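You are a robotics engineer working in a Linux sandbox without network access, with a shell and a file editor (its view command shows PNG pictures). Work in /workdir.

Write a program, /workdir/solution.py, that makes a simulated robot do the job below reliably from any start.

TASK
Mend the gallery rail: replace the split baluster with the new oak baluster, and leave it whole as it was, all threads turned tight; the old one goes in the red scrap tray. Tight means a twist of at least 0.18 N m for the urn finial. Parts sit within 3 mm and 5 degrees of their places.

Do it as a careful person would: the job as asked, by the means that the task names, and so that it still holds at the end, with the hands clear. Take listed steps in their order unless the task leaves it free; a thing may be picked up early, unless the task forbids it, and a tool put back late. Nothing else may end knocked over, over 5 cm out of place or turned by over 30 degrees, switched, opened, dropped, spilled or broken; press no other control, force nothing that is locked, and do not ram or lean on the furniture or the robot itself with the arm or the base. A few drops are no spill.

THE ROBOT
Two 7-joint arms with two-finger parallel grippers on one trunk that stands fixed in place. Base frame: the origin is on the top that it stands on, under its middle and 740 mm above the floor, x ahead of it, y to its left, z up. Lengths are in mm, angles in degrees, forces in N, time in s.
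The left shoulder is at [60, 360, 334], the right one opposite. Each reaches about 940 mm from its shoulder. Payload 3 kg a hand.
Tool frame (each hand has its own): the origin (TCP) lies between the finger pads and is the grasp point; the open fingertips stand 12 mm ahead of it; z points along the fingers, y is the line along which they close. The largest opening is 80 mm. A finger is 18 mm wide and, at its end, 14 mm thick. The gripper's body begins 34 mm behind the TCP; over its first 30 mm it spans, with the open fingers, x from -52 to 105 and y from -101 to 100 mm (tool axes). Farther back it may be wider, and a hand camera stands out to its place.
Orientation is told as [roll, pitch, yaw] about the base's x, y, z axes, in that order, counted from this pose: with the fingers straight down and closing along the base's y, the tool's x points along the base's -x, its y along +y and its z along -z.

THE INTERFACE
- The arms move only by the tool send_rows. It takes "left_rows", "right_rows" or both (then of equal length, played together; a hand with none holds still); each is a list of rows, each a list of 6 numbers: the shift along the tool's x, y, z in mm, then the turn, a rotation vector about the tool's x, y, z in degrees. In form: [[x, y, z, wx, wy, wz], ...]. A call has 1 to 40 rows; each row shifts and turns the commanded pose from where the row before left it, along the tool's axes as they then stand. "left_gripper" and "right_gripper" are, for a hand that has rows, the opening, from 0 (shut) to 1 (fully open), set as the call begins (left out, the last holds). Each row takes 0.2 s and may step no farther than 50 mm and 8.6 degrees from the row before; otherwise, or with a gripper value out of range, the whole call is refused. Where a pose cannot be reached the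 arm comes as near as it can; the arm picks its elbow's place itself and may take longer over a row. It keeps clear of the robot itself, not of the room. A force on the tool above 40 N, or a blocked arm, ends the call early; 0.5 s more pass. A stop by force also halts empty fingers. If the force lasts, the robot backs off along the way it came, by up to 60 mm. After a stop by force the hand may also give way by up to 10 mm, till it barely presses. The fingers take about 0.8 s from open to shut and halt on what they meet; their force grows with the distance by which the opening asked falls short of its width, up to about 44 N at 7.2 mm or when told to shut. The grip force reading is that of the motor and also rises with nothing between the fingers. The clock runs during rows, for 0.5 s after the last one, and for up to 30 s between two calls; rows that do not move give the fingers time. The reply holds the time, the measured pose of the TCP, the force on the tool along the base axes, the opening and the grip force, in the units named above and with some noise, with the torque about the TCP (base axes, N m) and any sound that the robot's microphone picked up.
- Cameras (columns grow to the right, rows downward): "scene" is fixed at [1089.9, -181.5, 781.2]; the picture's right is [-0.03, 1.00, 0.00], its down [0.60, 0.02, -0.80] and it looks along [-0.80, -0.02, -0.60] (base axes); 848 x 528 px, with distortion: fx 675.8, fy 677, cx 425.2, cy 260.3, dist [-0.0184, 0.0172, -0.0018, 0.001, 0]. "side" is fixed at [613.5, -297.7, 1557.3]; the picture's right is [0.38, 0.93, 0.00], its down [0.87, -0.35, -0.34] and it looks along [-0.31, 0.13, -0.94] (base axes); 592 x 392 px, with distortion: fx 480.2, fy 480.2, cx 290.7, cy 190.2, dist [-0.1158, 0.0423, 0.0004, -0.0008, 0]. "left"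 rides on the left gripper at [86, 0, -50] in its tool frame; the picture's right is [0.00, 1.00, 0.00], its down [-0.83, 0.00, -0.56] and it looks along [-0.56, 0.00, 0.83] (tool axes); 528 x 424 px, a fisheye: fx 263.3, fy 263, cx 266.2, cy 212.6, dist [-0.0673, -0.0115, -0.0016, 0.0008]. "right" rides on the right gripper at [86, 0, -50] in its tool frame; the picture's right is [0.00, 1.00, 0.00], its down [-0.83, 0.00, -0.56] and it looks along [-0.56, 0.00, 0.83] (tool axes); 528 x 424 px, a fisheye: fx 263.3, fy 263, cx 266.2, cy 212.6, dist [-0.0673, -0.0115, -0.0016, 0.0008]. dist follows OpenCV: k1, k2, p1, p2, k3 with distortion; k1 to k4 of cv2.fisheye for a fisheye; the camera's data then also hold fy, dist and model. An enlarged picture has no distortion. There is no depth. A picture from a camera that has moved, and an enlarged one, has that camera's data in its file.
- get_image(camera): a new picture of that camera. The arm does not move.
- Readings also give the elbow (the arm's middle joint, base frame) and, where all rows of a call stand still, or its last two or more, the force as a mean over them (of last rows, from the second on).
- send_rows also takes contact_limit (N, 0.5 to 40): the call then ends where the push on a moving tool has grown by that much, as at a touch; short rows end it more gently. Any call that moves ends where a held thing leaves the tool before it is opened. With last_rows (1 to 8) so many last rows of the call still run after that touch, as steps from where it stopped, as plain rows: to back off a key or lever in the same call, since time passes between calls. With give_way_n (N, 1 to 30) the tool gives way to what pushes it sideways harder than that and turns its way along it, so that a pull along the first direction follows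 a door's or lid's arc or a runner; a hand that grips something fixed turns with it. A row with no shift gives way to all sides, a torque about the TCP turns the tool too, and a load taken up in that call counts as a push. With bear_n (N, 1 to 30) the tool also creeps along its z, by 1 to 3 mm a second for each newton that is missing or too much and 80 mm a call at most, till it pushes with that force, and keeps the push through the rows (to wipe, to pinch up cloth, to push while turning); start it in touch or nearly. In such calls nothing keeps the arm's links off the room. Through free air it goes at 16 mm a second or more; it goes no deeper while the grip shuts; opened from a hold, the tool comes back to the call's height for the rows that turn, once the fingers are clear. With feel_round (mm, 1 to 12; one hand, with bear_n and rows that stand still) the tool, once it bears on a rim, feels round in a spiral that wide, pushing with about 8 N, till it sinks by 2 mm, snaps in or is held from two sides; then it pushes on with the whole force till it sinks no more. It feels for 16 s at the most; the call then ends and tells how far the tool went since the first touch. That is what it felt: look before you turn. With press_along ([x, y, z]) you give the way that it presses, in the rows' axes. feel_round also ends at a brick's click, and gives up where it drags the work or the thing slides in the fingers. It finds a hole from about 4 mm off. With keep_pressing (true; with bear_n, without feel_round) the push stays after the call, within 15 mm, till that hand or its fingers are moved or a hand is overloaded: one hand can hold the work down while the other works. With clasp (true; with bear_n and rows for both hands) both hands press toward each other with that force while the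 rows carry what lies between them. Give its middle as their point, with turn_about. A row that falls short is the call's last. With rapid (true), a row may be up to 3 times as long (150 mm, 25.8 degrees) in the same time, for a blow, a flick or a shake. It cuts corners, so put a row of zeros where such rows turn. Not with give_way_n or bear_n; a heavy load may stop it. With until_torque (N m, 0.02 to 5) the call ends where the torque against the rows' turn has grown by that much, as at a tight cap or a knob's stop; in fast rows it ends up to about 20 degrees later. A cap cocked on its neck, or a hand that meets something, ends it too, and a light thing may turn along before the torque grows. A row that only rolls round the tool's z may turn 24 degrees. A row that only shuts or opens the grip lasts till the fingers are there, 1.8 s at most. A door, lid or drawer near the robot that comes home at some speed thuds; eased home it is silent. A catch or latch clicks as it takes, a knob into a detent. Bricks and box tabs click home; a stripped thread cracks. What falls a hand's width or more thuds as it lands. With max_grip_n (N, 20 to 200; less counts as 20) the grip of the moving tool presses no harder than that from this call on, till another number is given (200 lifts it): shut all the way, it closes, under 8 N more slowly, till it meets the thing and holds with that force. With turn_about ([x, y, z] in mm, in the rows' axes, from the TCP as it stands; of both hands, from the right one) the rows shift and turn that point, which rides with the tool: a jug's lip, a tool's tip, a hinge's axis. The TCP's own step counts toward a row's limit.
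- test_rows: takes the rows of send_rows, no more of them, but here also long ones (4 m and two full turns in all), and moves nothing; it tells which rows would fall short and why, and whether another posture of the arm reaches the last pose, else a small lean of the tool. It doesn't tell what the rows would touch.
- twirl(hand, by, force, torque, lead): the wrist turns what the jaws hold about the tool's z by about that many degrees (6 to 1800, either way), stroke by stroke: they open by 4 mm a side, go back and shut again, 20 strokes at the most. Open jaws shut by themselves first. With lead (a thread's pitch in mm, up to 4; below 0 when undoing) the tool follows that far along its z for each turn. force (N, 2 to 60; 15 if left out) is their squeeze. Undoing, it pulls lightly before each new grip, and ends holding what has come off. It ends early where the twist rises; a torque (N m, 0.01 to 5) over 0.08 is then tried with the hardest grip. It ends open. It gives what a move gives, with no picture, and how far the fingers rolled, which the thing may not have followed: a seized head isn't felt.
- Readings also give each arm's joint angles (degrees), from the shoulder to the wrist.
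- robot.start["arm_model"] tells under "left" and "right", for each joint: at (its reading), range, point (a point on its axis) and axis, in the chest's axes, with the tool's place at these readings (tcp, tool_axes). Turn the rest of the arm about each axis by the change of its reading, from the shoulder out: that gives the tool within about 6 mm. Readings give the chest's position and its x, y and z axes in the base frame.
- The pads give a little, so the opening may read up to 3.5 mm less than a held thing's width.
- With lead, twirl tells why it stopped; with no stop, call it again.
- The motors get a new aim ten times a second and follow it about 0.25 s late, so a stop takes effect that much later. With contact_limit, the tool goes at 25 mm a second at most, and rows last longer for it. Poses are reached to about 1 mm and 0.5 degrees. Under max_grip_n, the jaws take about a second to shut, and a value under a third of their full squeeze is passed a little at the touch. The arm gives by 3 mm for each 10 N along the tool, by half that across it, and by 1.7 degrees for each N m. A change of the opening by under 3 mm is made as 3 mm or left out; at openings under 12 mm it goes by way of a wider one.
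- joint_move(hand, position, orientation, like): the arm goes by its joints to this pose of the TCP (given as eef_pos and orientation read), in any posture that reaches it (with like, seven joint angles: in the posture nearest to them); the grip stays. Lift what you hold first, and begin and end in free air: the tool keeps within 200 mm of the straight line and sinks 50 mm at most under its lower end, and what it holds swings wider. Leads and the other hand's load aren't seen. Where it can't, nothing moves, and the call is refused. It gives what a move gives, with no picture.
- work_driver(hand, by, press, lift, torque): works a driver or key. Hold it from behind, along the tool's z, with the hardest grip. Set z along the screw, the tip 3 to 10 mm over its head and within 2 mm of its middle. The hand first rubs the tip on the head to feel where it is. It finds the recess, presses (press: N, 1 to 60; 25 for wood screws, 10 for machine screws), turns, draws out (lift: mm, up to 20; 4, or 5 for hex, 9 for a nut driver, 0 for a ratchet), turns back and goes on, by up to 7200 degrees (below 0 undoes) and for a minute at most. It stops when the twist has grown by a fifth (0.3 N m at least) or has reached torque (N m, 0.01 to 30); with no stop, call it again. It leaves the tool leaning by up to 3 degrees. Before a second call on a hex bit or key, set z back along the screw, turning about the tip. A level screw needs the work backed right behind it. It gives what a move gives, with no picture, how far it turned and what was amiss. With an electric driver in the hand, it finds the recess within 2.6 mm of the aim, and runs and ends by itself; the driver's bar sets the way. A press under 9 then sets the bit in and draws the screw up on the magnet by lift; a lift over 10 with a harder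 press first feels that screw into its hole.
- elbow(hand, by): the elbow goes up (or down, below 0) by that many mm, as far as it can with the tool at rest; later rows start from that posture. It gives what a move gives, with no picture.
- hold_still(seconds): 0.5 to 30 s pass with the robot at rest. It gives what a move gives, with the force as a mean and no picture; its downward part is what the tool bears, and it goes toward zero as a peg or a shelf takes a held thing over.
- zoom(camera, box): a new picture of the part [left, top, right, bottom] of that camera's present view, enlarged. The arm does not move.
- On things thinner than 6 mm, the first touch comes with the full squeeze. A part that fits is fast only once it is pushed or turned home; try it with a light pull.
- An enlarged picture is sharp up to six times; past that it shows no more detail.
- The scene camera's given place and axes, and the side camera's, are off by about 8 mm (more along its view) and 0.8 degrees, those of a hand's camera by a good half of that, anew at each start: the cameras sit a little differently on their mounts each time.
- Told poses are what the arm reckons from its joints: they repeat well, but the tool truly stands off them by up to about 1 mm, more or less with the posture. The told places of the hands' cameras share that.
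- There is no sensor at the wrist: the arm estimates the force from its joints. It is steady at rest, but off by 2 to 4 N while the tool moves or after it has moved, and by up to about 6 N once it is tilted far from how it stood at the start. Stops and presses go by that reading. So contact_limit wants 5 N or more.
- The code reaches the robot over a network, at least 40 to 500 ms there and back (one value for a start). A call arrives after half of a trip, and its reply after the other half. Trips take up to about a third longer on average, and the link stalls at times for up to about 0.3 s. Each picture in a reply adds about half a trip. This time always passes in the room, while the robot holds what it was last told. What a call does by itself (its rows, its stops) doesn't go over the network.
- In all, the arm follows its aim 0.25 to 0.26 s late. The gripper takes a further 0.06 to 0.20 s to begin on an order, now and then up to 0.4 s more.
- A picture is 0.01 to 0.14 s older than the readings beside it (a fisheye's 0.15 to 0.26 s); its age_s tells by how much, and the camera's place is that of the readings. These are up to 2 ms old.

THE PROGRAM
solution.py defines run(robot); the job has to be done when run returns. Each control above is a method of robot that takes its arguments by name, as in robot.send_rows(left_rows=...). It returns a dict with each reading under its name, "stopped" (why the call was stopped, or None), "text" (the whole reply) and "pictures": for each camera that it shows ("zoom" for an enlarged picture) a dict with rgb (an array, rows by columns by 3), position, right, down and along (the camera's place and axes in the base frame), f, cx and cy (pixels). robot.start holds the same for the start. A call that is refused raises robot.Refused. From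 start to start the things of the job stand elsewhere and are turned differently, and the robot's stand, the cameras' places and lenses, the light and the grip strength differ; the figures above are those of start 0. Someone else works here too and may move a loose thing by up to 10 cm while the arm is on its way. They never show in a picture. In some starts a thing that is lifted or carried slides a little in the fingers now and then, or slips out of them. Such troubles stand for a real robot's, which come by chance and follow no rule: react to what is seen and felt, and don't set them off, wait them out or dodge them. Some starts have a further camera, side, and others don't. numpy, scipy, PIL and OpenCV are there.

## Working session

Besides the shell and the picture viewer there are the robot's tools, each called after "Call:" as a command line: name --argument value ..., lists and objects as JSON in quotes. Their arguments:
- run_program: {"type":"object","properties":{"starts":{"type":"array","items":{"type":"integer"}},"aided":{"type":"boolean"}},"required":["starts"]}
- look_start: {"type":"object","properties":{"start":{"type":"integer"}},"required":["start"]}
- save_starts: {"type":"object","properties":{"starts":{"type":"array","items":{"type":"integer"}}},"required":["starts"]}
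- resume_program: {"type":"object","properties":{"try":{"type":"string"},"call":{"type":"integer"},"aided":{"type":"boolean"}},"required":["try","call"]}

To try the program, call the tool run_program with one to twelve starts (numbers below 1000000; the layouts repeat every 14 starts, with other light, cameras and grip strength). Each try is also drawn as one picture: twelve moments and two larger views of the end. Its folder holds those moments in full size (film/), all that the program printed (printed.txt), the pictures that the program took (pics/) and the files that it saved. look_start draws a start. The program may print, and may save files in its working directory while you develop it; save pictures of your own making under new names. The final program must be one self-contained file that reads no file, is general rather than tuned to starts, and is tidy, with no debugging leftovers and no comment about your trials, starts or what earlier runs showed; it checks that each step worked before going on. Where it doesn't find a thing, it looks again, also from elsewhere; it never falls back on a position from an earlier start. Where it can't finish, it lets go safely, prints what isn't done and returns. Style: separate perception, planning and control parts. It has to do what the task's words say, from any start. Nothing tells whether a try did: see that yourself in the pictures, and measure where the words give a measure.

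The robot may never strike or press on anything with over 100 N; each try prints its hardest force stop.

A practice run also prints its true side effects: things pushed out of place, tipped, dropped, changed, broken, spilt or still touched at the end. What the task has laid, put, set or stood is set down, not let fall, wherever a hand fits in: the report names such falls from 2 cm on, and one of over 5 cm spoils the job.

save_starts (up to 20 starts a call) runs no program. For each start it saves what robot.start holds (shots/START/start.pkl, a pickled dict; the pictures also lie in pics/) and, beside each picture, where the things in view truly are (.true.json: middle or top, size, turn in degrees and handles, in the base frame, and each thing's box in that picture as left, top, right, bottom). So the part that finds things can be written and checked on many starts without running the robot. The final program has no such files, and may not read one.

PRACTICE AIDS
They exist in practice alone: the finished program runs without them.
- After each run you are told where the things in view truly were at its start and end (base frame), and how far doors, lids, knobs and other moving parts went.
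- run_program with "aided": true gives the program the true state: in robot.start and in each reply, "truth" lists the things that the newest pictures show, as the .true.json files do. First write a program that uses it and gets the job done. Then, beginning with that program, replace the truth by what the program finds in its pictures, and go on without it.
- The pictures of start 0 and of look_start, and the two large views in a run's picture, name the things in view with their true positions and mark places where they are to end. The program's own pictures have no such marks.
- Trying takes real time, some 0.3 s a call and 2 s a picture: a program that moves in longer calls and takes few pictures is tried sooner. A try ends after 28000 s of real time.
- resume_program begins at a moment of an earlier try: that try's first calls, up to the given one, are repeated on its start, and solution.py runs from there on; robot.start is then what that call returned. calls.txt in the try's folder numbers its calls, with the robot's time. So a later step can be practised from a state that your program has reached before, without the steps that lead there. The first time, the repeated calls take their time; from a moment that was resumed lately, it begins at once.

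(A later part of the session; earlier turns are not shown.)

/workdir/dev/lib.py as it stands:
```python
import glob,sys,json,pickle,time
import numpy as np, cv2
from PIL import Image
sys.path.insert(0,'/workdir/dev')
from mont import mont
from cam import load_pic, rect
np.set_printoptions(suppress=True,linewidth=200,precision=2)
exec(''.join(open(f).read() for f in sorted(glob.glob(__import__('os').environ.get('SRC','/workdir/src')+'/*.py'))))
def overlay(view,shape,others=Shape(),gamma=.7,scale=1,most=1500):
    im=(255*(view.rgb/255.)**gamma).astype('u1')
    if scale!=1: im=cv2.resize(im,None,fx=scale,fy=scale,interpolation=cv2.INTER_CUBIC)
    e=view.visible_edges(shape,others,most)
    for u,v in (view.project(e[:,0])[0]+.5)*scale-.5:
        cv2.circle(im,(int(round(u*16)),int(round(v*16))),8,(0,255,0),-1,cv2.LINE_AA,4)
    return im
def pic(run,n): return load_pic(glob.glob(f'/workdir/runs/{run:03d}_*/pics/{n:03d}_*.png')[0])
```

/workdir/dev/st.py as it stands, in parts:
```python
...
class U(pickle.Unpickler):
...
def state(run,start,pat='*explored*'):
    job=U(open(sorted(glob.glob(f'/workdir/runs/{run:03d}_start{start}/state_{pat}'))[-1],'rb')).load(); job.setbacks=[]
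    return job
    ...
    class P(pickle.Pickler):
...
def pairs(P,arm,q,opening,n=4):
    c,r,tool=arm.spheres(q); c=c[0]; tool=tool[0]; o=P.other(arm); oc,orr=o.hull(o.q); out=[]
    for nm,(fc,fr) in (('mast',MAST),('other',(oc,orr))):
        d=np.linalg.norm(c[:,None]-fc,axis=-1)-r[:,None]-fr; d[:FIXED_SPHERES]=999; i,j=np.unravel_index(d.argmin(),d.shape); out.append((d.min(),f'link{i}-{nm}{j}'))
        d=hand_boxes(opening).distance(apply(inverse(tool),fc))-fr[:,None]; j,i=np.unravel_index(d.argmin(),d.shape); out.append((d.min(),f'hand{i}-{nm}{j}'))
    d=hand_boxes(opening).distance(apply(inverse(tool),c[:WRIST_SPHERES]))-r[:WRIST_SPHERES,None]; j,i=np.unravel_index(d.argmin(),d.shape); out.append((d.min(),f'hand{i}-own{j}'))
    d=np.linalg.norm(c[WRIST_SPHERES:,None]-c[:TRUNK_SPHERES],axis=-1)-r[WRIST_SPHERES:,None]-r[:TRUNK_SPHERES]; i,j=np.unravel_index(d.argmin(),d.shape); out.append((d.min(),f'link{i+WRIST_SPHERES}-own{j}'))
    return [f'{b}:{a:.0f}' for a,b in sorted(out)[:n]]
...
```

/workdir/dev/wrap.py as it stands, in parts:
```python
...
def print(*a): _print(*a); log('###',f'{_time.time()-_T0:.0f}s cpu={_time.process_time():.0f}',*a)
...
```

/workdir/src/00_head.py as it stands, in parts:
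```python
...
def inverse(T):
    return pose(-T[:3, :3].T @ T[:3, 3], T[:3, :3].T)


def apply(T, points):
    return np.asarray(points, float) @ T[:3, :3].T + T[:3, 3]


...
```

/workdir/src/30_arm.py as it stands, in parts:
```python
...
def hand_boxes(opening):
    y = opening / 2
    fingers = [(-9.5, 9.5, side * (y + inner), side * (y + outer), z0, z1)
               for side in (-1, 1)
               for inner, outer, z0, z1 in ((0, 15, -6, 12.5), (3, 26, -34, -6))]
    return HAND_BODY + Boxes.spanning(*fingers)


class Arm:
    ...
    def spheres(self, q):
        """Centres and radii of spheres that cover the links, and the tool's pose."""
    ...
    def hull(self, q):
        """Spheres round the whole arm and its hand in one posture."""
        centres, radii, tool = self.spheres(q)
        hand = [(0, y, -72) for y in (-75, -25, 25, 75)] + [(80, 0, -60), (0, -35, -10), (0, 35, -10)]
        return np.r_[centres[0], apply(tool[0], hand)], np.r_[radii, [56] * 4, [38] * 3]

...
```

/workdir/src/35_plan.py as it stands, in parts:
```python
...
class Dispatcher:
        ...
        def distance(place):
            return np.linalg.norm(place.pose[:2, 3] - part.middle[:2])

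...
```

Call:
run_program --starts '[28,29,32,33,34,38,41]' --aided true

```text
start 28: the program ran to its end; ended at 1785 s after 974 calls; force stops 0; side effects: none; picture: runs/048_start28/film.png
truly, at the start (base frame, mm): gallery base rail middle [148.0, -87.0, 95.0], turned 29.0 degrees; oak baluster middle [51.0, -143.0, 90.0], turned 29.0 degrees; oak baluster middle [99.0, -115.0, 90.0], turned 29.0 degrees; oak baluster middle [148.0, -87.0, 90.0], turned 29.0 degrees; oak baluster middle [433.0, -61.0, 11.0], turned 53.0 degrees; oak baluster middle [246.0, -32.0, 90.0], turned 29.0 degrees; mortised sub rail middle [148.0, -87.0, 157.0], turned 29.0 degrees; molded top rail middle [148.0, -87.0, 173.0], turned 29.0 degrees; urn finial middle [2.0, -170.0, 209.0], turned 29.0 degrees; urn finial middle [294.0, -5.0, 209.0], turned 29.0 degrees; split baluster middle [197.0, -60.0, 90.0], turned 29.0 degrees; red scrap tray top [417.0, 106.0, 4.0], turned 45.0 degrees; red scrap tray middle [417.0, 106.0, 15.0], turned 45.0 degrees
truly, at the end (base frame, mm): gallery base rail middle [149.0, -87.0, 95.0], turned 30.0 degrees; oak baluster middle [52.0, -142.0, 90.0], turned 30.0 degrees; oak baluster middle [100.0, -115.0, 90.0], turned 30.0 degrees; oak baluster middle [149.0, -87.0, 90.0], turned 30.0 degrees; oak baluster middle [197.0, -59.0, 90.0], turned -150.0 degrees; oak baluster middle [246.0, -32.0, 90.0], turned 30.0 degrees; mortised sub rail middle [148.0, -87.0, 157.0], turned 30.0 degrees; molded top rail middle [148.0, -87.0, 173.0], turned 30.0 degrees; urn finial middle [3.0, -170.0, 209.0], turned 33.0 degrees; urn finial middle [295.0, -4.0, 209.0], turned 33.0 degrees; split baluster middle [417.0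, 106.0, 15.0], turned -135.0 degrees; red scrap tray top [417.0, 106.0, 4.0], turned 45.0 degrees
Step: find the parts
Step: take off the first finial
Setback: the left arm fell short
Step: put the first finial aside
Step: take off the second finial
Step: take off the top rail
Step: take off the sub rail
Step: scrap the split baluster
Step: scenario
SCENARIO new baluster 0 -1 95
Step: fit the new baluster
Step: fit the sub rail
Step: fit the top rail
Step: scenario
SCENARIO first finial 120 -1 40
Setback: the first finial is not where it was
Step: find the first finial
Step: fit the first finial
Setback: the first finial needed a stopover
Step: fit the first finial
Step: fit the second finial
Step: check the result
The gallery rail is mended.

start 29: the program ran to its end; ended at 2226 s after 1135 calls; force stops 0; side effects: none; picture: runs/048_start29/film.png
truly, at the start (base frame, mm): gallery base rail middle [148.0, -90.0, 95.0], turned 36.0 degrees; oak baluster middle [57.0, -156.0, 90.0], turned 36.0 degrees; oak baluster middle [103.0, -123.0, 90.0], turned 36.0 degrees; oak baluster middle [148.0, -90.0, 90.0], turned 36.0 degrees; oak baluster middle [400.0, -70.0, 11.0], turned 53.0 degrees; oak baluster middle [239.0, -25.0, 90.0], turned 36.0 degrees; mortised sub rail middle [148.0, -90.0, 157.0], turned 36.0 degrees; molded top rail middle [148.0, -90.0, 173.0], turned 36.0 degrees; urn finial middle [12.0, -189.0, 209.0], turned 36.0 degrees; urn finial middle [284.0, 8.0, 209.0], turned 36.0 degrees; split baluster middle [193.0, -58.0, 90.0], turned 36.0 degrees; red scrap tray top [417.0, 106.0, 4.0], turned 45.0 degrees; red scrap tray middle [417.0, 106.0, 15.0], turned 45.0 degrees
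truly, at the end (base frame, mm): gallery base rail middle [149.0, -91.0, 95.0], turned 36.0 degrees; oak baluster middle [58.0, -157.0, 90.0], turned 36.0 degrees; oak baluster middle [104.0, -124.0, 90.0], turned 36.0 degrees; oak baluster middle [149.0, -92.0, 90.0], turned 36.0 degrees; oak baluster middle [194.0, -59.0, 90.0], turned -144.0 degrees; oak baluster middle [240.0, -26.0, 90.0], turned 36.0 degrees; mortised sub rail middle [149.0, -92.0, 157.0], turned 36.0 degrees; molded top rail middle [149.0, -92.0, 173.0], turned 36.0 degrees; urn finial middle [13.0, -190.0, 209.0], turned -172.0 degrees; urn finial middle [285.0, 7.0, 209.0], turned 32.0 degrees; split baluster middle [418.0, 106.0, 15.0], turned -135.0 degrees; red scrap tray top [417.0, 106.0, 4.0], turned 45.0 degrees
Step: find the parts
Step: take off the first finial
Step: take off the second finial
Setback: the left arm fell short
Step: take off the second finial
Setback: the left arm fell short
Step: take off the second finial
Step: take off the top rail
Step: take off the sub rail
Step: scrap the split baluster
Step: scenario
SCENARIO new baluster 0 -1 70
Step: fit the new baluster
Setback: the right hand was stopped: stopped in row 16 (right hand): the held thing left the tool; the commanded pose is now the measured one
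Step: find the new baluster
Step: fit the new baluster
Setback: the new baluster needed a stopover
Step: fit the new baluster
Step: fit the sub rail
Step: fit the top rail
Step: scenario
SCENARIO first finial 120 -1 40
  SLIDE first finial right opening 56 way [ 27.41 -12.19   0.  ] from [ 304.64 -102.62   17.4 ] expected [ 332.05 -114.81   17.4 ]
Step: find the first finial
Step: fit the first finial
Setback: the first finial needed a stopover
Step: fit the first finial
Step: fit the second finial
Step: check the result
The gallery rail is mended.

start 32: the program ran to its end; ended at 2406 s after 1447 calls; force stops 0; side effects: none; picture: runs/048_start32/film.png
truly, at the start (base frame, mm): gallery base rail middle [143.0, -78.0, 95.0], turned 59.0 degrees; oak baluster middle [84.0, -174.0, 90.0], turned 59.0 degrees; oak baluster middle [113.0, -126.0, 90.0], turned 59.0 degrees; oak baluster middle [143.0, -78.0, 90.0], turned 59.0 degrees; oak baluster middle [381.0, -102.0, 11.0], turned 34.0 degrees; oak baluster middle [201.0, 17.0, 90.0], turned 59.0 degrees; mortised sub rail middle [143.0, -78.0, 157.0], turned 59.0 degrees; molded top rail middle [143.0, -78.0, 173.0], turned 59.0 degrees; urn finial middle [55.0, -222.0, 209.0], turned 59.0 degrees; urn finial middle [230.0, 65.0, 209.0], turned 59.0 degrees; split baluster middle [172.0, -31.0, 90.0], turned 59.0 degrees; red scrap tray top [417.0, 106.0, 4.0], turned 45.0 degrees
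truly, at the end (base frame, mm): gallery base rail middle [144.0, -78.0, 95.0], turned 58.0 degrees; oak baluster middle [85.0, -173.0, 90.0], turned 58.0 degrees; oak baluster middle [114.0, -126.0, 90.0], turned 58.0 degrees; oak baluster middle [144.0, -78.0, 90.0], turned 58.0 degrees; oak baluster middle [173.0, -30.0, 90.0], turned -122.0 degrees; oak baluster middle [202.0, 17.0, 90.0], turned 58.0 degrees; mortised sub rail middle [143.0, -78.0, 157.0], turned 58.0 degrees; molded top rail middle [143.0, -78.0, 173.0], turned 58.0 degrees; urn finial middle [55.0, -221.0, 209.0], turned -30.0 degrees; urn finial middle [232.0, 65.0, 209.0], turned -125.0 degrees; split baluster middle [418.0, 104.0, 15.0], turned -135.0 degrees; red scrap tray top [417.0, 106.0, 4.0], turned 45.0 degrees
Step: find the parts
Step: take off the first finial
Step: take off the second finial
Step: take off the top rail
Step: take off the sub rail
Step: scrap the split baluster
Step: scenario
SCENARIO new baluster 0 -1 70
Step: fit the new baluster
Setback: the new baluster needed a stopover
Step: fit the new baluster
Step: fit the sub rail
Step: fit the top rail
Step: scenario
SCENARIO first finial 0 -1 40
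  SLIDE first finial right opening 56 way [28.75 -8.57  0.  ] from [ 229.98 -131.2    17.4 ] expected [ 258.73 -139.77   17.4 ]
Step: find the first finial
Step: fit the first finial
Setback: the first finial needed a stopover
Step: fit the first finial
Step: fit the second finial
Setback: the right hand was stopped: stopped in row 16 (right hand): the held thing left the tool; the commanded pose is now the measured one
Step: find the second finial
Step: fit the second finial
Setback: the second finial needed a stopover
Step: fit the second finial
Step: check the result
The gallery rail is mended.

start 33: the program ran to its end; ended at 1850 s after 1037 calls; force stops 0; side effects: none; picture: runs/048_start33/film.png
truly, at the start (base frame, mm): gallery base rail middle [136.0, -48.0, 95.0], turned 54.0 degrees; oak baluster middle [70.0, -139.0, 90.0], turned 54.0 degrees; oak baluster middle [103.0, -93.0, 90.0], turned 54.0 degrees; oak baluster middle [136.0, -48.0, 90.0], turned 54.0 degrees; oak baluster middle [383.0, -30.0, 11.0], turned 15.0 degrees; oak baluster middle [201.0, 43.0, 90.0], turned 54.0 degrees; mortised sub rail middle [136.0, -48.0, 157.0], turned 54.0 degrees; molded top rail middle [136.0, -48.0, 173.0], turned 54.0 degrees; urn finial middle [38.0, -184.0, 209.0], turned 54.0 degrees; urn finial middle [234.0, 89.0, 209.0], turned 54.0 degrees; split baluster middle [168.0, -2.0, 90.0], turned 54.0 degrees; red scrap tray top [417.0, 177.0, 4.0], turned 45.0 degrees; red scrap tray middle [417.0, 177.0, 15.0], turned 45.0 degrees
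truly, at the end (base frame, mm): gallery base rail middle [136.0, -46.0, 95.0], turned 54.0 degrees; oak baluster middle [71.0, -137.0, 90.0], turned 55.0 degrees; oak baluster middle [104.0, -91.0, 90.0], turned 55.0 degrees; oak baluster middle [136.0, -46.0, 90.0], turned 55.0 degrees; oak baluster middle [169.0, 0.0, 90.0], turned -125.0 degrees; oak baluster middle [201.0, 45.0, 90.0], turned 54.0 degrees; mortised sub rail middle [136.0, -46.0, 157.0], turned 54.0 degrees; molded top rail middle [136.0, -45.0, 173.0], turned 55.0 degrees; urn finial middle [39.0, -182.0, 209.0], turned 129.0 degrees; urn finial middle [234.0, 91.0, 209.0], turned 58.0 degrees; split baluster middle [418.0, 177.0, 15.0], turned -135.0 degrees; red scrap tray top [417.0, 177.0, 4.0], turned 45.0 degrees
Step: find the parts
Step: take off the first finial
Step: take off the second finial
Step: take off the top rail
Step: take off the sub rail
Step: scrap the split baluster
Step: scenario
SCENARIO new baluster 0 -1 70
Step: fit the new baluster
Setback: the new baluster needed a stopover
Step: fit the new baluster
Step: fit the sub rail
Step: fit the top rail
Step: scenario
SCENARIO first finial 0 -1 40
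  SLIDE first finial right opening 66 way [ 38.08 -46.37   0.  ] from [ 219.35 -105.08   17.4 ] expected [ 257.43 -151.45   17.4 ]
Step: find the first finial
Step: fit the first finial
Setback: the first finial needed a stopover
Step: fit the first finial
Step: fit the second finial
Step: check the result
The gallery rail is mended.

start 34: the program ran to its end; ended at 2116 s after 1092 calls; force stops 0; side effects: none; picture: runs/048_start34/film.png
truly, at the start (base frame, mm): gallery base rail middle [154.0, -28.0, 95.0], turned 35.0 degrees; oak baluster middle [63.0, -92.0, 90.0], turned 35.0 degrees; oak baluster middle [108.0, -60.0, 90.0], turned 35.0 degrees; oak baluster middle [154.0, -28.0, 90.0], turned 35.0 degrees; oak baluster middle [418.0, 15.0, 11.0], turned 53.0 degrees; oak baluster middle [246.0, 37.0, 90.0], turned 35.0 degrees; mortised sub rail middle [154.0, -28.0, 157.0], turned 35.0 degrees; molded top rail middle [154.0, -28.0, 173.0], turned 35.0 degrees; urn finial middle [17.0, -125.0, 209.0], turned 35.0 degrees; urn finial middle [291.0, 69.0, 209.0], turned 35.0 degrees; split baluster middle [200.0, 5.0, 90.0], turned 35.0 degrees; red scrap tray top [417.0, 177.0, 4.0], turned 45.0 degrees
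truly, at the end (base frame, mm): gallery base rail middle [154.0, -28.0, 95.0], turned 35.0 degrees; oak baluster middle [62.0, -92.0, 90.0], turned 35.0 degrees; oak baluster middle [108.0, -60.0, 90.0], turned 35.0 degrees; oak baluster middle [154.0, -28.0, 90.0], turned 35.0 degrees; oak baluster middle [200.0, 4.0, 90.0], turned -145.0 degrees; oak baluster middle [245.0, 36.0, 90.0], turned 35.0 degrees; mortised sub rail middle [154.0, -28.0, 157.0], turned 35.0 degrees; molded top rail middle [154.0, -28.0, 173.0], turned 35.0 degrees; urn finial middle [16.0, -125.0, 209.0], turned 6.0 degrees; urn finial middle [291.0, 68.0, 209.0], turned 33.0 degrees; split baluster middle [417.0, 177.0, 15.0], turned -135.0 degrees; red scrap tray top [417.0, 177.0, 4.0], turned 45.0 degrees
truly, parts that move: air compressor safety valve ring slides from 0 (shut) to 8 (open) mm: -0 at the start, -0 to -0 on the way, -0 at the end
Step: find the parts
Step: take off the first finial
Step: take off the second finial
Step: take off the top rail
Step: take off the sub rail
Step: scrap the split baluster
Step: scenario
SCENARIO new baluster 0 -1 70
Step: fit the new baluster
Setback: the new baluster needed a stopover
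Step: fit the new baluster
Step: fit the sub rail
Step: fit the top rail
Step: scenario
SCENARIO first finial 60 -1 40
  SLIDE first finial right opening 56 way [ 20.85 -56.26   0.  ] from [262.25 -77.44  17.4 ] expected [ 283.1 -133.7   17.4]
Step: find the first finial
Step: fit the first finial
Setback: the first finial needed a stopover
Step: fit the first finial
Step: fit the second finial
Step: check the result
The gallery rail is mended.

start 38: the program ran to its end; ended at 2470 s after 1115 calls; force stops 0; side effects: none; picture: runs/048_start38/film.png
truly, at the start (base frame, mm): gallery base rail middle [131.0, -81.0, 95.0], turned 50.0 degrees; oak baluster middle [59.0, -167.0, 90.0], turned 50.0 degrees; oak baluster middle [95.0, -124.0, 90.0], turned 50.0 degrees; oak baluster middle [131.0, -81.0, 90.0], turned 50.0 degrees; oak baluster middle [375.0, -84.0, 11.0], turned 29.0 degrees; oak baluster middle [203.0, 5.0, 90.0], turned 50.0 degrees; mortised sub rail middle [131.0, -81.0, 157.0], turned 50.0 degrees; molded top rail middle [131.0, -81.0, 173.0], turned 50.0 degrees; urn finial middle [24.0, -210.0, 209.0], turned 50.0 degrees; urn finial middle [239.0, 48.0, 209.0], turned 50.0 degrees; split baluster middle [167.0, -38.0, 90.0], turned 50.0 degrees; red scrap tray top [417.0, 106.0, 4.0], turned 45.0 degrees
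truly, at the end (base frame, mm): gallery base rail middle [132.0, -81.0, 95.0], turned 49.0 degrees; oak baluster middle [59.0, -165.0, 90.0], turned 49.0 degrees; oak baluster middle [95.0, -123.0, 90.0], turned 49.0 degrees; oak baluster middle [131.0, -81.0, 90.0], turned 49.0 degrees; oak baluster middle [168.0, -38.0, 90.0], turned -131.0 degrees; oak baluster middle [205.0, 4.0, 90.0], turned 49.0 degrees; mortised sub rail middle [131.0, -80.0, 157.0], turned 49.0 degrees; molded top rail middle [132.0, -80.0, 173.0], turned 49.0 degrees; urn finial middle [22.0, -208.0, 209.0], turned -81.0 degrees; urn finial middle [241.0, 47.0, 209.0], turned 43.0 degrees; split baluster middle [418.0, 106.0, 15.0], turned -135.0 degrees; red scrap tray top [417.0, 106.0, 4.0], turned 45.0 degrees
Step: find the parts
Step: take off the first finial
Step: take off the second finial
Step: take off the top rail
Step: take off the sub rail
Step: scrap the split baluster
Step: scenario
SCENARIO new baluster 0 -1 70
Step: fit the new baluster
Setback: the new baluster needed a stopover
Step: fit the new baluster
Step: fit the sub rail
Step: fit the top rail
Step: scenario
SCENARIO first finial 60 -1 40
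Setback: the first finial is not where it was
Step: find the first finial
Step: fit the first finial
Setback: the first finial needed a stopover
Step: fit the first finial
Step: fit the second finial
Step: check the result
The gallery rail is mended.

start 41: the program ran to its end; ended at 2268 s after 1110 calls; force stops 0; side effects: none; picture: runs/048_start41/film.png
truly, at the start (base frame, mm): gallery base rail middle [151.0, -89.0, 95.0], turned 43.0 degrees; oak baluster middle [69.0, -165.0, 90.0], turned 43.0 degrees; oak baluster middle [110.0, -127.0, 90.0], turned 43.0 degrees; oak baluster middle [151.0, -89.0, 90.0], turned 43.0 degrees; oak baluster middle [372.0, -55.0, 11.0], turned 83.0 degrees; oak baluster middle [232.0, -12.0, 90.0], turned 43.0 degrees; mortised sub rail middle [151.0, -89.0, 157.0], turned 43.0 degrees; molded top rail middle [151.0, -89.0, 173.0], turned 43.0 degrees; urn finial middle [28.0, -204.0, 209.0], turned 43.0 degrees; urn finial middle [273.0, 26.0, 209.0], turned 43.0 degrees; split baluster middle [191.0, -50.0, 90.0], turned 43.0 degrees; red scrap tray top [417.0, 106.0, 4.0], turned 45.0 degrees; red scrap tray middle [417.0, 106.0, 15.0], turned 45.0 degrees
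truly, at the end (base frame, mm): gallery base rail middle [150.0, -87.0, 95.0], turned 43.0 degrees; oak baluster middle [67.0, -163.0, 90.0], turned 43.0 degrees; oak baluster middle [109.0, -125.0, 90.0], turned 43.0 degrees; oak baluster middle [150.0, -87.0, 90.0], turned 43.0 degrees; oak baluster middle [191.0, -49.0, 90.0], turned -137.0 degrees; oak baluster middle [232.0, -11.0, 90.0], turned 43.0 degrees; mortised sub rail middle [149.0, -88.0, 157.0], turned 43.0 degrees; molded top rail middle [150.0, -88.0, 173.0], turned 43.0 degrees; urn finial middle [26.0, -201.0, 209.0], turned -86.0 degrees; urn finial middle [274.0, 27.0, 209.0], turned 67.0 degrees; split baluster middle [419.0, 88.0, 15.0], turned -10.0 degrees; red scrap tray top [417.0, 106.0, 4.0], turned 45.0 degrees
truly, parts that move: air compressor safety valve ring slides from 0 (shut) to 8 (open) mm: -0 at the start, -0 to -0 on the way, -0 at the end
Step: find the parts
Step: take off the first finial
Step: take off the second finial
Step: take off the top rail
Step: take off the sub rail
Step: scrap the split baluster
Setback: the left arm was stopped: stopped (left hand): the held thing left the tool; the commanded pose is now the measured one
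Step: find the split baluster
Step: scenario
SCENARIO new baluster 0 -1 70
Step: fit the new baluster
Setback: the new baluster needed a stopover
Step: fit the new baluster
Step: fit the sub rail
Step: fit the top rail
Step: scenario
SCENARIO first finial 60 -1 40
Setback: the first finial is not where it was
Step: find the first finial
Step: fit the first finial
Setback: the first finial needed a stopover
Step: fit the first finial
Step: fit the second finial
Step: check the result
The gallery rail is mended.
```

```bash
cd /workdir; for s in 28 29; do echo "=== $s"; grep -n -B7 "TROUBLE the left arm fell short" runs/048_start$s/log.txt | cut -c1-420; grep "PLAN .*finial" runs/048_start$s/log.txt | head -5; done
```

```text
=== 28
201-#137 456s joint_move l  t=274.6 p=[225.7,-203.2,208.3] o=[1.9,-4.0,178.0] F=[-1.2,-1.1,0.5] M=[0.22,-0.17,0.03] w=34.2/26.2 q=[9,37,70,116,-38,55,-84] dq=0
202-#138 456s joint_move l  t=275.6 p=[231.1,-211.2,196.4] o=[1.8,-3.6,175.2] F=[-1.6,-0.7,-0.2] M=[0.09,-0.21,0.07] w=34.2/26.1 q=[13,37,65,114,-37,54,-88] dq=1
203-#139 457s joint_move l  t=276.6 p=[237.1,-218.2,184.2] o=[0.5,-1.1,172.6] F=[-1.2,0.6,0.6] M=[-0.08,-0.14,0.05] w=34.2/25.3 q=[17,38,62,112,-40,55,-89] dq=1
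204-#140 joint_move REFUSED it found no way there; nothing moved {'hand': 'left', 'position': [241.6211295133944, -233.1346425899422, 159.7352325385022], 'orientation': [-6.675783155924972e-05, 2.1032673997610058e-05, 165.2266733138265], 'like': [24.110231005352478, 39.12313994825242, 54.11745209204951, 109.24481129723841, -39.94672330064893, 52.78139853519084, -96.79564222486647]}
205-   TROUBLE joint_move was refused: it found no way there; nothing moved
206-#141 457s send_rows l rows=6:[7.3, 14.1, 24.5, 0.7, 1.0, 7.2] contact_limit=15 t=277.8 p=[237.8,-221.1,180.0] o=[0.5,-1.1,171.6] F=[0.4,0.8,-0.5] M=[-0.1,-0.11,0.1] w=34.2/26.3
207-     >> left hand out of reach, approached as far as the arm can: row 2 (row 2: the arm would meet the other arm; short by 5.0 mm and 1.0 degrees)
208:   TROUBLE the left arm fell short
   PLAN first finial left scores 0.2 4.0 to [ 250. -260.   28.] yaw 0 cpu 27
   PLAN second finial left scores 1.1 4.4 to [470. 310.  28.] yaw 0 cpu 28
   PLAN first finial right scores -0.4 -2.2 to [ 302.28 -116.02   17.4 ] yaw -105 cpu 4
   PLAN first finial right scores -1.2 1.4 to [ 370. -120.   28.] yaw 0 cpu 4
   PLAN first finial left scores -1.3 -3.0 to [   2.38 -170.92  211.07] yaw 72 cpu 7
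=== 29
226-### 474s cpu=75 Step: take off the second finial
227-   PLAN top rail right scores -1.0 -0.4 to [220. 220.   9.] yaw 40 cpu 12
228-   PLAN second finial right scores 1.0 5.3 to [200.  80.  28.] yaw 0 cpu 27
229-#154 joint_move REFUSED it found no way there; nothing moved {'hand': 'left', 'position': [291.09064798841064, -259.5838073468443, 197.35737482510137], 'orientation': [0.3071026101462148, -3.706641471715811, -64.42942036561736], 'like': [65.78105123680513, 26.132272995416542, 4.297460158596475, 103.86174243010463, -3.493636520032179, 46.45712411268047, 7.487499170123218]}
230-   TROUBLE joint_move was refused: it found no way there; nothing moved
231-#155 621s send_rows l rows=12:[-34.5, 17.5, -95.6, -0.5, -3.9, 4.4] contact_limit=15 t=347.3 p=[283.4,-257.0,171.8] o=[0.0,-2.6,-63.0] F=[-0.2,1.2,1.4] M=[-0.01,-0.01,-0.12] w=56.1/0.1
232-     >> left hand out of reach, approached as far as the arm can: row 10 (row 10: the arm would meet the other arm; short by 9.0 mm and 0.0 degrees)
233:   TROUBLE the left arm fell short
--
236-### 621s cpu=116 Step: take off the second finial
237-   PLAN top rail right scores -1.0 -0.4 to [220. 220.   9.] yaw 40 cpu 8
238-   PLAN second finial right scores 1.0 5.3 to [200.  80.  28.] yaw 0 cpu 20
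239-#156 joint_move REFUSED it found no way there; nothing moved {'hand': 'left', 'position': [323.20238988097253, -262.4857799011693, 348.0898947733022], 'orientation': [2.014883898012309, -9.04669475009361, -70.50416950533754], 'like': [63.335382209970675, 16.880000000000003, 4.64, 96.16, -3.44, 57.92, -1.08]}
240-   TROUBLE joint_move was refused: it found no way there; nothing moved
241-#157 666s send_rows l rows=24:[-38.5, 36.3, -173.3, -1.2, -6.6, 7.4] contact_limit=15 t=377.3 p=[283.3,-257.0,171.6] o=[0.0,-2.6,-63.0] F=[-0.3,1.1,1.2] M=[0.01,0.0,-0.12] w=56.1/0.0
242-     >> left hand out of reach, approached as far as the arm can: row 1 (row 1: the arm would meet the other arm; short by 7.0 mm and 0.0 degrees)
243:   TROUBLE the left arm fell short
   PLAN first finial left scores 0.2 4.0 to [ 260. -240.   28.] yaw 0 cpu 25
   PLAN second finial right scores 1.0 5.3 to [200.  80.  28.] yaw 0 cpu 27
   PLAN second finial right scores 1.0 5.3 to [200.  80.  28.] yaw 0 cpu 20
   PLAN second finial right scores 1.0 5.3 to [200.  80.  28.] yaw 0 cpu 19
   PLAN first finial right scores -0.9 -2.5 to [ 304.64 -102.62   17.4 ] yaw -99 cpu 5
```

```bash
cd /workdir; sed -n 214,226p runs/048_start29/log.txt | cut -c1-250; sed -n 244,262p runs/048_start29/log.txt | cut -c1-330; grep -n "def rest_posture" -B3 -A32 src/30_arm.py; grep -n "MARGIN" src/30_arm.py | head -3; grep -n "def spheres" -A32 src/30_arm.py; ls runs/048_start29/state*| head
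```

```text
   HELD first finial change [-0.28 -0.15 -0.35 -0.    0.03 -0.01] vs nominal [ 0.11  0.18 -0.59 -0.1  -0.38  0.04] at [ 260.51 -239.87   81.19]
#147 469s send_rows l rows=2:[-0.1, -0.3, 35.9, 0.2, 0.3, -0.0] t=302.2 p=[260.2,-240.2,74.1] o=[-0.3,0.2,-60.0] F=[-1.7,0.5,1.5] M=[0.03,-0.11,-0.06] w=34.3/31.2
#148 470s send_rows l rows=8:[-0.2, 0.1, 37.0, 0.0, 0.0, 0.0] contact_limit=9 t=304.6 p=[260.1,-240.4,37.0] o=[-0.3,0.2,-60.0] F=[-1.4,-0.7,0.4] M=[0.28,-0.12,-0.15] w=34.3/31.1
#149 471s send_rows l rows=6:[-0.1, 0.0, 12.0, 0.0, 0.0, 0.0] contact_limit=6 t=306.4 p=[260.1,-239.8,29.9] o=[-0.3,0.2,-60.0] F=[-0.3,-1.0,2.5] M=[-0.02,0.0,-0.17] w=34.3/30.9
     >> stopped in row 5 (left hand): the force on the tool changed by as much as was asked; the commanded pose now lies on the row's line, as far along as the tool got
#150 471s send_rows l rows=1:[0.0, 0.0, 0.0, 0.0, 0.0, 0.0] gripper=0.7 t=307.8 p=[260.1,-239.9,29.8] o=[-0.3,0.2,-60.0] F=[0.0,-1.1,2.4] M=[-0.03,0.02,-0.17] w=56.1/0.1
#151 472s send_rows l rows=15:[0.0, 0.0, -71.0, 0.0, 0.0, 0.0] contact_limit=15 t=311.6 p=[259.9,-240.3,100.1] o=[-0.3,0.2,-60.0] F=[-0.5,-0.5,0.4] M=[0.25,-0.35,-0.21] w=56.1/0.1
#152 473s send_rows l rows=1:[0.0, 0.0, 0.0, 0.0, 0.0, 0.0] t=312.6 p=[260.0,-240.4,100.1] o=[-0.3,0.2,-60.0] F=[-0.6,-0.7,0.6] M=[0.26,-0.38,-0.22] w=56.1/0.2
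#153 473s get_image l 
     TRUTH urnfinia[259,-240,28]/61/0
   fit50 confirm d=[-0.29  0.1  -0.02  0.    0.01  0.01] at=[ 259.7  -239.9    -0.02] yaw=60.01 m=0.75 n=188 sd=[0.06 0.07 0.05 0.05 0.05 0.49]
=== SAVED 153 take-off-the-second-finial
### 474s cpu=75 Step: take off the second finial
### 666s cpu=144 Setback: the left arm fell short
=== SAVED 157 take-off-the-second-finial
### 666s cpu=144 Step: take off the second finial
   PLAN top rail right scores -1.0 -0.4 to [220. 220.   9.] yaw 40 cpu 10
   PLAN second finial right scores 1.0 5.3 to [200.  80.  28.] yaw 0 cpu 19
#158 703s joint_move l  t=408.8 p=[324.2,-262.0,347.9] o=[2.0,-9.1,-70.6] F=[-0.3,0.3,1.8] M=[0.02,-0.07,-0.23] w=56.1/0.1 q=[60,17,8,96,-4,58,-1] dq=3
#159 704s joint_move l  t=410.8 p=[336.6,-220.0,525.4] o=[5.7,-15.0,-78.5] F=[1.0,0.3,0.3] M=[-0.21,-0.06,-0.11] w=56.1/0.1 q=[57,6,9,88,-3,71,-12] dq=5
#160 704s joint_move l  t=412.1 p=[318.9,-132.2,687.4] o=[11.2,-20.1,-87.6] F=[-1.0,-0.3,0.3] M=[0.03,-0.11,-0.07] w=56.1/0.1 q=[54,-6,8,80,-1,84,-24] dq=7
#161 705s joint_move l  t=413.4 p=[273.1,-9.3,816.6] o=[18.2,-23.7,-97.6] F=[-2.1,-2.0,2.1] M=[0.2,-0.2,-0.07] w=56.1/0.0 q=[59,-17,1,71,0,96,-34] dq=0
#162 705s joint_move l  t=414.7 p=[201.1,138.0,900.7] o=[27.3,-24.7,-108.6] F=[0.0,-0.6,0.4] M=[0.05,-0.07,-0.16] w=56.1/0.0 q=[58,-28,0,62,-1,110,-45] dq=1
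#163 707s joint_move r  t=416.8 p=[-16.3,-115.3,901.9] o=[-27.4,-24.7,159.0] F=[1.1,0.6,-1.7] M=[-0.16,0.19,0.06] w=79.9/0.0 q=[101,-29,1,62,4,110,-48] dq=3
#164 707s joint_move r  t=418.5 p=[40.3,-71.0,797.4] o=[-21.5,-17.4,152.8] F=[1.0,-0.4,-0.1] M=[-0.15,0.23,-0.07] w=79.9/0.1 q=[82,-38,3,88,9,103,-61] dq=1
#165 707s joint_move r  t=420.2 p=[114.3,-64.6,661.1] o=[-14.3,-13.3,146.0] F=[-0.8,0.7,-0.4] M=[-0.06,-0.04,0.04] w=79.9/0.0 q=[65,-47,4,115,12,95,-73] dq=0
#166 708s joint_move r  t=421.9 p=[182.9,-104.6,504.7] o=[-6.8,-13.1,137.1] F=[0.6,0.7,-0.2] M=[-0.29,0.26,0.07] w=79.9/0.1 q=[48,-56,5,141,16,87,-86] dq=1
#167 708s joint_move r  t=423.6 p=[216.8,-184.7,336.7] o=[0.1,-14.9,125.9] F=[0.4,0.6,-0.8] M=[-0.28,0.24,-0.07] w=79.9/0.0 q=[28,-65,7,167,21,80,-99] dq=0
#168 709s send_rows r rows=1:[0.0, 0.0, 0.0, 0.0, 0.0, 0.0] t=424.6 p=[216.8,-184.7,336.6] o=[0.1,-14.8,125.9] F=[0.4,0.5,-0.9] M=[-0.27,0.23,-0.07] w=79.9/0.0
#169 709s get_image r 
   fit51 calibrate d=[-0.67  4.35 -7.31 -0.36  0.22 -0.21] at=[145.43 -87.38  -7.81] yaw=35.65 m=0.73 n=615 sd=[0.23 0.3  0.35 0.13 0.16 0.15]
#170 710s zoom r box=[99, 93, 272, 266]
118-        hand = [(0, y, -72) for y in (-75, -25, 25, 75)] + [(80, 0, -60), (0, -35, -10), (0, 35, -10)]
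119-        return np.r_[centres[0], apply(tool[0], hand)], np.r_[radii, [56] * 4, [38] * 3]
120-
121:    def rest_posture(self, towards):
122-        """Hand high, the shoulder square to a point and the upper arm leaning away from it."""
123-        bearing = np.clip(heading(towards - self.foot), -125, 125)
124-        return np.array([bearing * self.axes[0, 2], -28, 0, 62, 0, 110, -45.0])
125-
126-
127-Reach = namedtuple("Reach", "postures score")
128-LINK_MARGIN = 14.0
129-TRAVEL_MARGIN = 25.0
130-JOINT_MARGIN = 2.5
131-CARRY_STEP = 30.0
132-
133-
134-class Planner:
135-    """Finds postures and ways that keep clear of the robot and of what stands on the table."""
136-
137-    def __init__(self, arms, scene):
138-        self.arms, self.scene = arms, scene
139-        self.random = np.random.default_rng(0)
140-
141-    def other(self, arm):
142-        return next(a for a in self.arms.values() if a is not arm)
143-
144:    def rest_posture(self, arm):
145-        return arm.rest_posture(self.scene.nearest_work(arm.foot))
146-
147-    def hand_gap(self, poses, boxes, skip=()):
148-        """Free room between boxes that ride on the tool and the things on the table."""
149-        return boxes.gap(np.asarray(poses), self.scene.obstacles(skip))
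150-
151-    def gaps(self, arm, q, boxes, skip=(), other_rests=False):
152-        """Free room round the links, and round the hand, in each posture. It counts less near a refused one."""
153-        centres, radii, tool = arm.spheres(q)
154-        other = self.other(arm)
155-        fixed, fixed_radii = (np.concatenate(pair) for pair in zip(
156-            MAST, other.hull(self.rest_posture(other) if other_rests else other.q)))
157-        moving, r = centres[:, FIXED_SPHERES:], radii[FIXED_SPHERES:]
158-        trunk, trunk_radii = centres[:, :TRUNK_SPHERES], radii[:TRUNK_SPHERES]
159-        wrist, wrist_radii = centres[:, WRIST_SPHERES:], radii[WRIST_SPHERES:]
160-        square = (moving ** 2).sum(-1)[..., None] + (fixed ** 2).sum(-1) - 2 * moving @ fixed.T
161-        link = np.minimum.reduce([
162-            (np.sqrt(np.maximum(square, 0)) - r[:, None] - fixed_radii).min((1, 2)),
163-            (np.linalg.norm(wrist[:, :, None] - trunk[:, None], axis=-1)
164-             - wrist_radii[:, None] - trunk_radii).min((1, 2)),
165-            (wrist[..., 2] - wrist_radii).min(1)])
166-        if len(arm.refused):
167-            alike = np.abs((tool[:, None] - arm.tool_at(arm.refused)) * [80, 80, 80, 1]).max((2, 3)) < 25
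168-            link -= 7 * (alike.sum(1) + (np.abs(np.atleast_2d(q)[:, None] - arm.refused)[..., :6].max(2) < 10).sum(1))
169-        solids = self.scene.obstacles(skip)
170-        if len(solids.half):
171-            link = np.minimum(link, (solids.distance(wrist[:, 2:]) - wrist_radii[2:, None]).min((1, 2)))
172-        near = np.concatenate([centres[:, :WRIST_SPHERES], np.broadcast_to(fixed, (len(tool),) + fixed.shape)], 1)
173-        near = (near - tool[:, None, :3, 3]) @ tool[:, :3, :3]
174-        room = boxes.distance(near) - np.r_[radii[:WRIST_SPHERES], fixed_radii][:, None]
175-        return np.minimum(link, room.min((1, 2))), boxes.gap(tool, solids)
176-
128:LINK_MARGIN = 14.0
129:TRAVEL_MARGIN = 25.0
130:JOINT_MARGIN = 2.5
96:    def spheres(self, q):
97-        """Centres and radii of spheres that cover the links, and the tool's pose."""
98-        points, axes, tool = self.chain(q)
99-        S, E, W = points[:, 1], points[:, 3], points[:, 4]
100-        a2, a4, a6 = (self.mirror * axes[:, i] for i in (1, 3, 5))
101-        upper = unit(points[:, 2] - S)
102-        fore = axes[:, 4] * np.sign((axes[:, 4] * (W - E)).sum(1))[:, None]
103-        tcp, z = tool[:, :3, 3], tool[:, :3, 2]
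104-        cover = [(S - Z * 305 - X * 75, 85), (S - Z * 305, 88), (S - Z * 230, 65), (S - Z * 170, 58),
105-                 (S - Z * 115 - a2 * 15, 58), (S - Z * 60 - a2 * 40, 58), (S - a2 * 72, 58), (S, 60),
106-                 (S + a2 * 72, 58), (S + upper * 60 + a2 * 40, 58), (S + upper * 115 + a2 * 15, 58),
107-                 (S + upper * 170, 58), (S + upper * 225, 58), ((S + upper * 225 + E) / 2 - a4 * 25, 58),
108-                 (E - a4 * 52, 57), (E, 57), (E + a4 * 52, 57), ((E + W - fore * 300) / 2 + a4 * 20, 58),
109-                 (W - fore * 285, 58), (W - fore * 230, 58), (W - fore * 175 + a6 * 45, 45),
110-                 (W - fore * 130 + a6 * 75, 36), (W - fore * 85 + a6 * 85, 36), (W - fore * 40 + a6 * 80, 42),
111-                 (W + a6 * 75, 50), (W + a6 * 15, 52), ((W + tcp - z * 207) / 2, 52)]
112-        cover += [(tcp - z * back, 48) for back in (270, 240, 205, 170, 135)]
113-        return np.stack([c for c, _ in cover], 1), np.array([r for _, r in cover], float), tool
114-
115-    def hull(self, q):
116-        """Spheres round the whole arm and its hand in one posture."""
117-        centres, radii, tool = self.spheres(q)
118-        hand = [(0, y, -72) for y in (-75, -25, 25, 75)] + [(80, 0, -60), (0, -35, -10), (0, 35, -10)]
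119-        return np.r_[centres[0], apply(tool[0], hand)], np.r_[radii, [56] * 4, [38] * 3]
120-
121-    def rest_posture(self, towards):
122-        """Hand high, the shoulder square to a point and the upper arm leaning away from it."""
123-        bearing = np.clip(heading(towards - self.foot), -125, 125)
124-        return np.array([bearing * self.axes[0, 2], -28, 0, 62, 0, 110, -45.0])
125-
126-
127-Reach = namedtuple("Reach", "postures score")
128-LINK_MARGIN = 14.0
runs/048_start29/state_0061_explored.pkl
runs/048_start29/state_0153_take-off-the-second-finial.pkl
runs/048_start29/state_0155_take-off-the-second-finial.pkl
runs/048_start29/state_0157_take-off-the-second-finial.pkl
runs/048_start29/state_0271_take-off-the-top-rail.pkl
runs/048_start29/state_0306_take-off-the-sub-rail.pkl
runs/048_start29/state_0345_scrap-the-split-baluster.pkl
runs/048_start29/state_0394_fit-the-new-baluster.pkl
runs/048_start29/state_0438_fit-the-new-baluster.pkl
runs/048_start29/state_0450_find-the-new-baluster.pkl
```

```bash
cd /workdir/dev; grep -n "joint_move [lr]" ../runs/048_start29/log.txt | sed -n '/#1[0-4][0-9] /p' | tail -14 | cut -c1-200; cat > /tmp/p.py <<'E'
from st import *
for run,start,pat in ((48,29,'0153*'),(48,29,'0155*'),(48,29,'0157*'),(48,28,'*put-the-first*')):
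    j=state(run,start,pat); P=j.body.planner; a=P.arms['left']; b=P.arms['right']
    print(start,pat,'q',a.q,'other',b.q,pairs(P,a,a.q,56,5))
    c,r,tool=a.spheres(a.q); print('   tool',tool[0][:3,3],'camera',apply(tool[0],[86,0,-50]))
    oc,orr=b.hull(b.q); d=np.linalg.norm(c[0][:,None]-oc,axis=-1)-r[:,None]-orr
    for k in np.argsort(d.ravel())[:4]:
        i,jj=np.unravel_index(k,d.shape); print('    ',i,jj,d[i,jj].round(),c[0][i],oc[jj])
    d=hand_boxes(56).distance(apply(inverse(tool[0]),oc))-orr[:,None]
    for k in np.argsort(d.ravel())[:3]:
        jj,i=np.unravel_index(k,d.shape); print('     hand',i,jj,d[jj,i].round(),oc[jj])
E
OMP_NUM_THREADS=1 PYTHONPATH=.:$PYTHONPATH python3 /tmp/p.py; grep -l "would meet the other arm" ../runs/*/log.txt | tr '\n' ' '
```

```text
194:#130 460s joint_move l  t=284.0 p=[69.2,-168.9,266.1] o=[0.0,-0.1,-80.8] F=[-0.5,-0.4,1.3] M=[0.12,-0.02,-0.21] w=34.3/30.8 q=[5,34,91,125,-39,62,36] dq=1
195:#131 461s joint_move l  t=285.3 p=[75.5,-172.5,244.4] o=[0.0,0.1,-81.7] F=[-0.6,1.6,2.2] M=[-0.09,-0.26,-0.23] w=34.3/31.2 q=[10,23,82,126,-29,54,27] dq=2
196:#132 461s joint_move l  t=286.5 p=[89.9,-181.5,239.1] o=[0.0,0.1,-81.7] F=[0.9,0.9,0.5] M=[-0.04,-0.04,-0.19] w=34.3/31.6 q=[18,17,71,125,-21,51,20] dq=1
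197:#133 462s joint_move l  t=287.8 p=[110.2,-194.9,252.8] o=[-0.1,0.1,-81.7] F=[-1.2,0.8,0.8] M=[-0.06,-0.09,-0.25] w=34.3/31.7 q=[26,14,60,122,-15,52,14] dq=1
198:#134 462s joint_move l  t=288.9 p=[133.6,-202.5,248.5] o=[-0.1,0.1,-81.7] F=[-1.4,0.8,2.1] M=[-0.06,-0.05,-0.22] w=34.3/31.0 q=[30,15,55,120,-15,52,11] dq=1
199:#135 463s joint_move l  t=290.1 p=[158.3,-208.1,243.0] o=[0.0,0.1,-82.3] F=[-2.1,1.7,-0.5] M=[-0.37,-0.1,-0.16] w=34.3/31.0 q=[33,16,49,118,-15,52,8] dq=1
200:#136 463s joint_move l  t=291.2 p=[182.8,-213.2,236.0] o=[0.1,0.0,-82.8] F=[-1.5,0.8,-0.3] M=[-0.06,-0.12,-0.02] w=34.3/31.6 q=[37,17,43,117,-15,52,5] dq=0
201:#137 463s joint_move l  t=292.3 p=[208.3,-215.9,228.4] o=[0.0,0.1,-83.3] F=[-1.8,0.4,-0.3] M=[0.02,-0.24,0.0] w=34.3/31.2 q=[40,18,38,115,-14,51,2] dq=0
202:#138 464s joint_move l  t=293.4 p=[234.8,-218.3,219.6] o=[0.1,0.0,-83.8] F=[-1.4,2.3,-0.2] M=[-0.29,-0.22,-0.08] w=34.3/31.3 q=[43,20,32,113,-13,51,-2] dq=0
203:#139 465s joint_move l  t=294.5 p=[260.5,-219.0,212.6] o=[0.1,0.1,-84.8] F=[0.2,0.8,2.2] M=[-0.12,-0.11,-0.23] w=34.3/31.2 q=[46,21,27,112,-12,50,-6] dq=0
204:#140 465s joint_move l  t=295.7 p=[259.9,-226.1,185.4] o=[-0.1,-0.1,-78.1] F=[-0.8,2.2,0.1] M=[-0.1,0.01,-0.05] w=34.3/31.0 q=[52,23,20,111,-11,47,0] dq=1
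205:#141 466s joint_move l  t=296.8 p=[258.5,-232.2,159.0] o=[-0.2,0.0,-72.0] F=[-1.1,0.8,0.9] M=[-0.17,0.07,-0.07] w=34.3/31.1 q=[57,26,15,110,-9,45,5] dq=1
206:#142 466s joint_move l  t=298.0 p=[258.6,-236.4,133.7] o=[-0.1,-0.2,-66.1] F=[-1.3,0.6,2.2] M=[-0.15,-0.18,-0.07] w=34.3/30.3 q=[63,29,9,110,-6,42,10] dq=1
207:#143 466s joint_move l  t=299.1 p=[260.4,-240.1,110.7] o=[0.3,0.1,-60.0] F=[-1.0,1.3,1.8] M=[-0.17,-0.14,-0.04] w=34.3/31.5 q=[68,32,4,108,-4,40,14] dq=1
29 0153* q [ 66.7  32.9   5.  108.4  -3.8  39.   13.9] other [104.2 -27.8   1.   61.7   2.3 110.2 -46.4] ['hand1-other5:55', 'link28-other6:61', 'link16-mast14:149', 'hand3-mast30:188', 'hand4-own20:220']
   tool [ 260.58 -240.13  100.19] camera [ 217.84 -165.7   150.49]
     28 6 61.0 [ 262.06 -240.23  340.19] [ 129.9  -342.23  334.  ]
     29 6 63.0 [ 261.84 -240.22  305.19] [ 129.9  -342.23  334.  ]
     24 6 63.0 [ 165.35 -176.58  307.81] [ 129.9  -342.23  334.  ]
     27 6 65.0 [ 262.24 -240.24  370.19] [ 129.9  -342.23  334.  ]
     hand 1 5 55.0 [  98.88 -350.08  274.  ]
     hand 1 4 61.0 [  74.64 -356.22  219.  ]
     hand 0 2 71.0 [  60.1 -359.9  104. ]
29 0155* q [ 64.8  28.1   5.8 104.7  -4.3  44.9   9.9] other [104.2 -27.8   1.   61.7   2.3 110.2 -46.4] ['hand1-other6:32', 'link24-other6:61', 'link16-mast15:161', 'hand4-own20:216', 'hand3-mast30:238']
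   tool [ 284.04 -256.64  171.67] camera [ 243.96 -178.17  217.84]
     24 6 61.0 [ 182.32 -186.71  374.09] [ 129.9  -342.23  334.  ]
     30 6 71.0 [ 280.64 -249.99  341.5 ] [ 129.9  -342.23  334.  ]
     31 6 73.0 [ 281.34 -251.36  306.53] [ 129.9  -342.23  334.  ]
     29 6 76.0 [ 279.94 -248.62  376.47] [ 129.9  -342.23  334.  ]
     hand 1 6 32.0 [ 129.9  -342.23  334.  ]
     hand 1 5 48.0 [  98.88 -350.08  274.  ]
     hand 0 5 56.0 [  98.88 -350.08  274.  ]
29 0157* q [ 64.8  28.1   5.8 104.7  -4.4  44.9   9.9] other [104.2 -27.8   1.   61.7   2.3 110.2 -46.4] ['hand1-other6:32', 'link24-other6:61', 'link16-mast15:161', 'hand4-own20:216', 'hand3-mast30:238']
   tool [ 284.18 -256.6   171.67] camera [ 244.13 -178.1   217.82]
     24 6 61.0 [ 182.29 -186.62  374.  ] [ 129.9  -342.23  334.  ]
     30 6 71.0 [ 280.58 -250.01  341.5 ] [ 129.9  -342.23  334.  ]
     31 6 73.0 [ 281.32 -251.36  306.53] [ 129.9  -342.23  334.  ]
     29 6 76.0 [ 279.84 -248.65  376.47] [ 129.9  -342.23  334.  ]
     hand 1 6 32.0 [ 129.9  -342.23  334.  ]
     hand 1 5 48.0 [  98.88 -350.08  274.  ]
     hand 0 5 57.0 [  98.88 -350.08  274.  ]
28 *put-the-first* q [ 17.4  39.   61.2 111.7 -40.8  54.8 -89.8] other [103.8 -27.8   1.1  61.5   2.1 110.4 -46.3] ['hand1-other6:22', 'link31-other6:60', 'hand1-own20:191', 'link23-mast9:198', 'hand0-mast30:225']
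   tool [ 238.14 -220.99  180.2 ] camera [ 324.2  -233.25  228.56]
     31 6 60.0 [ 240.85 -220.18  315.17] [ 130.02 -342.93  334.  ]
     30 6 61.0 [ 241.55 -219.97  350.17] [ 130.02 -342.93  334.  ]
     29 6 68.0 [ 242.25 -219.76  385.16] [ 130.02 -342.93  334.  ]
     28 6 82.0 [ 242.96 -219.55  420.15] [ 130.02 -342.93  334.  ]
     hand 1 6 22.0 [ 130.02 -342.93  334.  ]
     hand 1 5 43.0 [  98.95 -350.56  274.  ]
     hand 0 5 56.0 [  98.95 -350.56  274.  ]
../runs/023_start5/log.txt ../runs/048_start28/log.txt ../runs/048_start29/log.txt 
```

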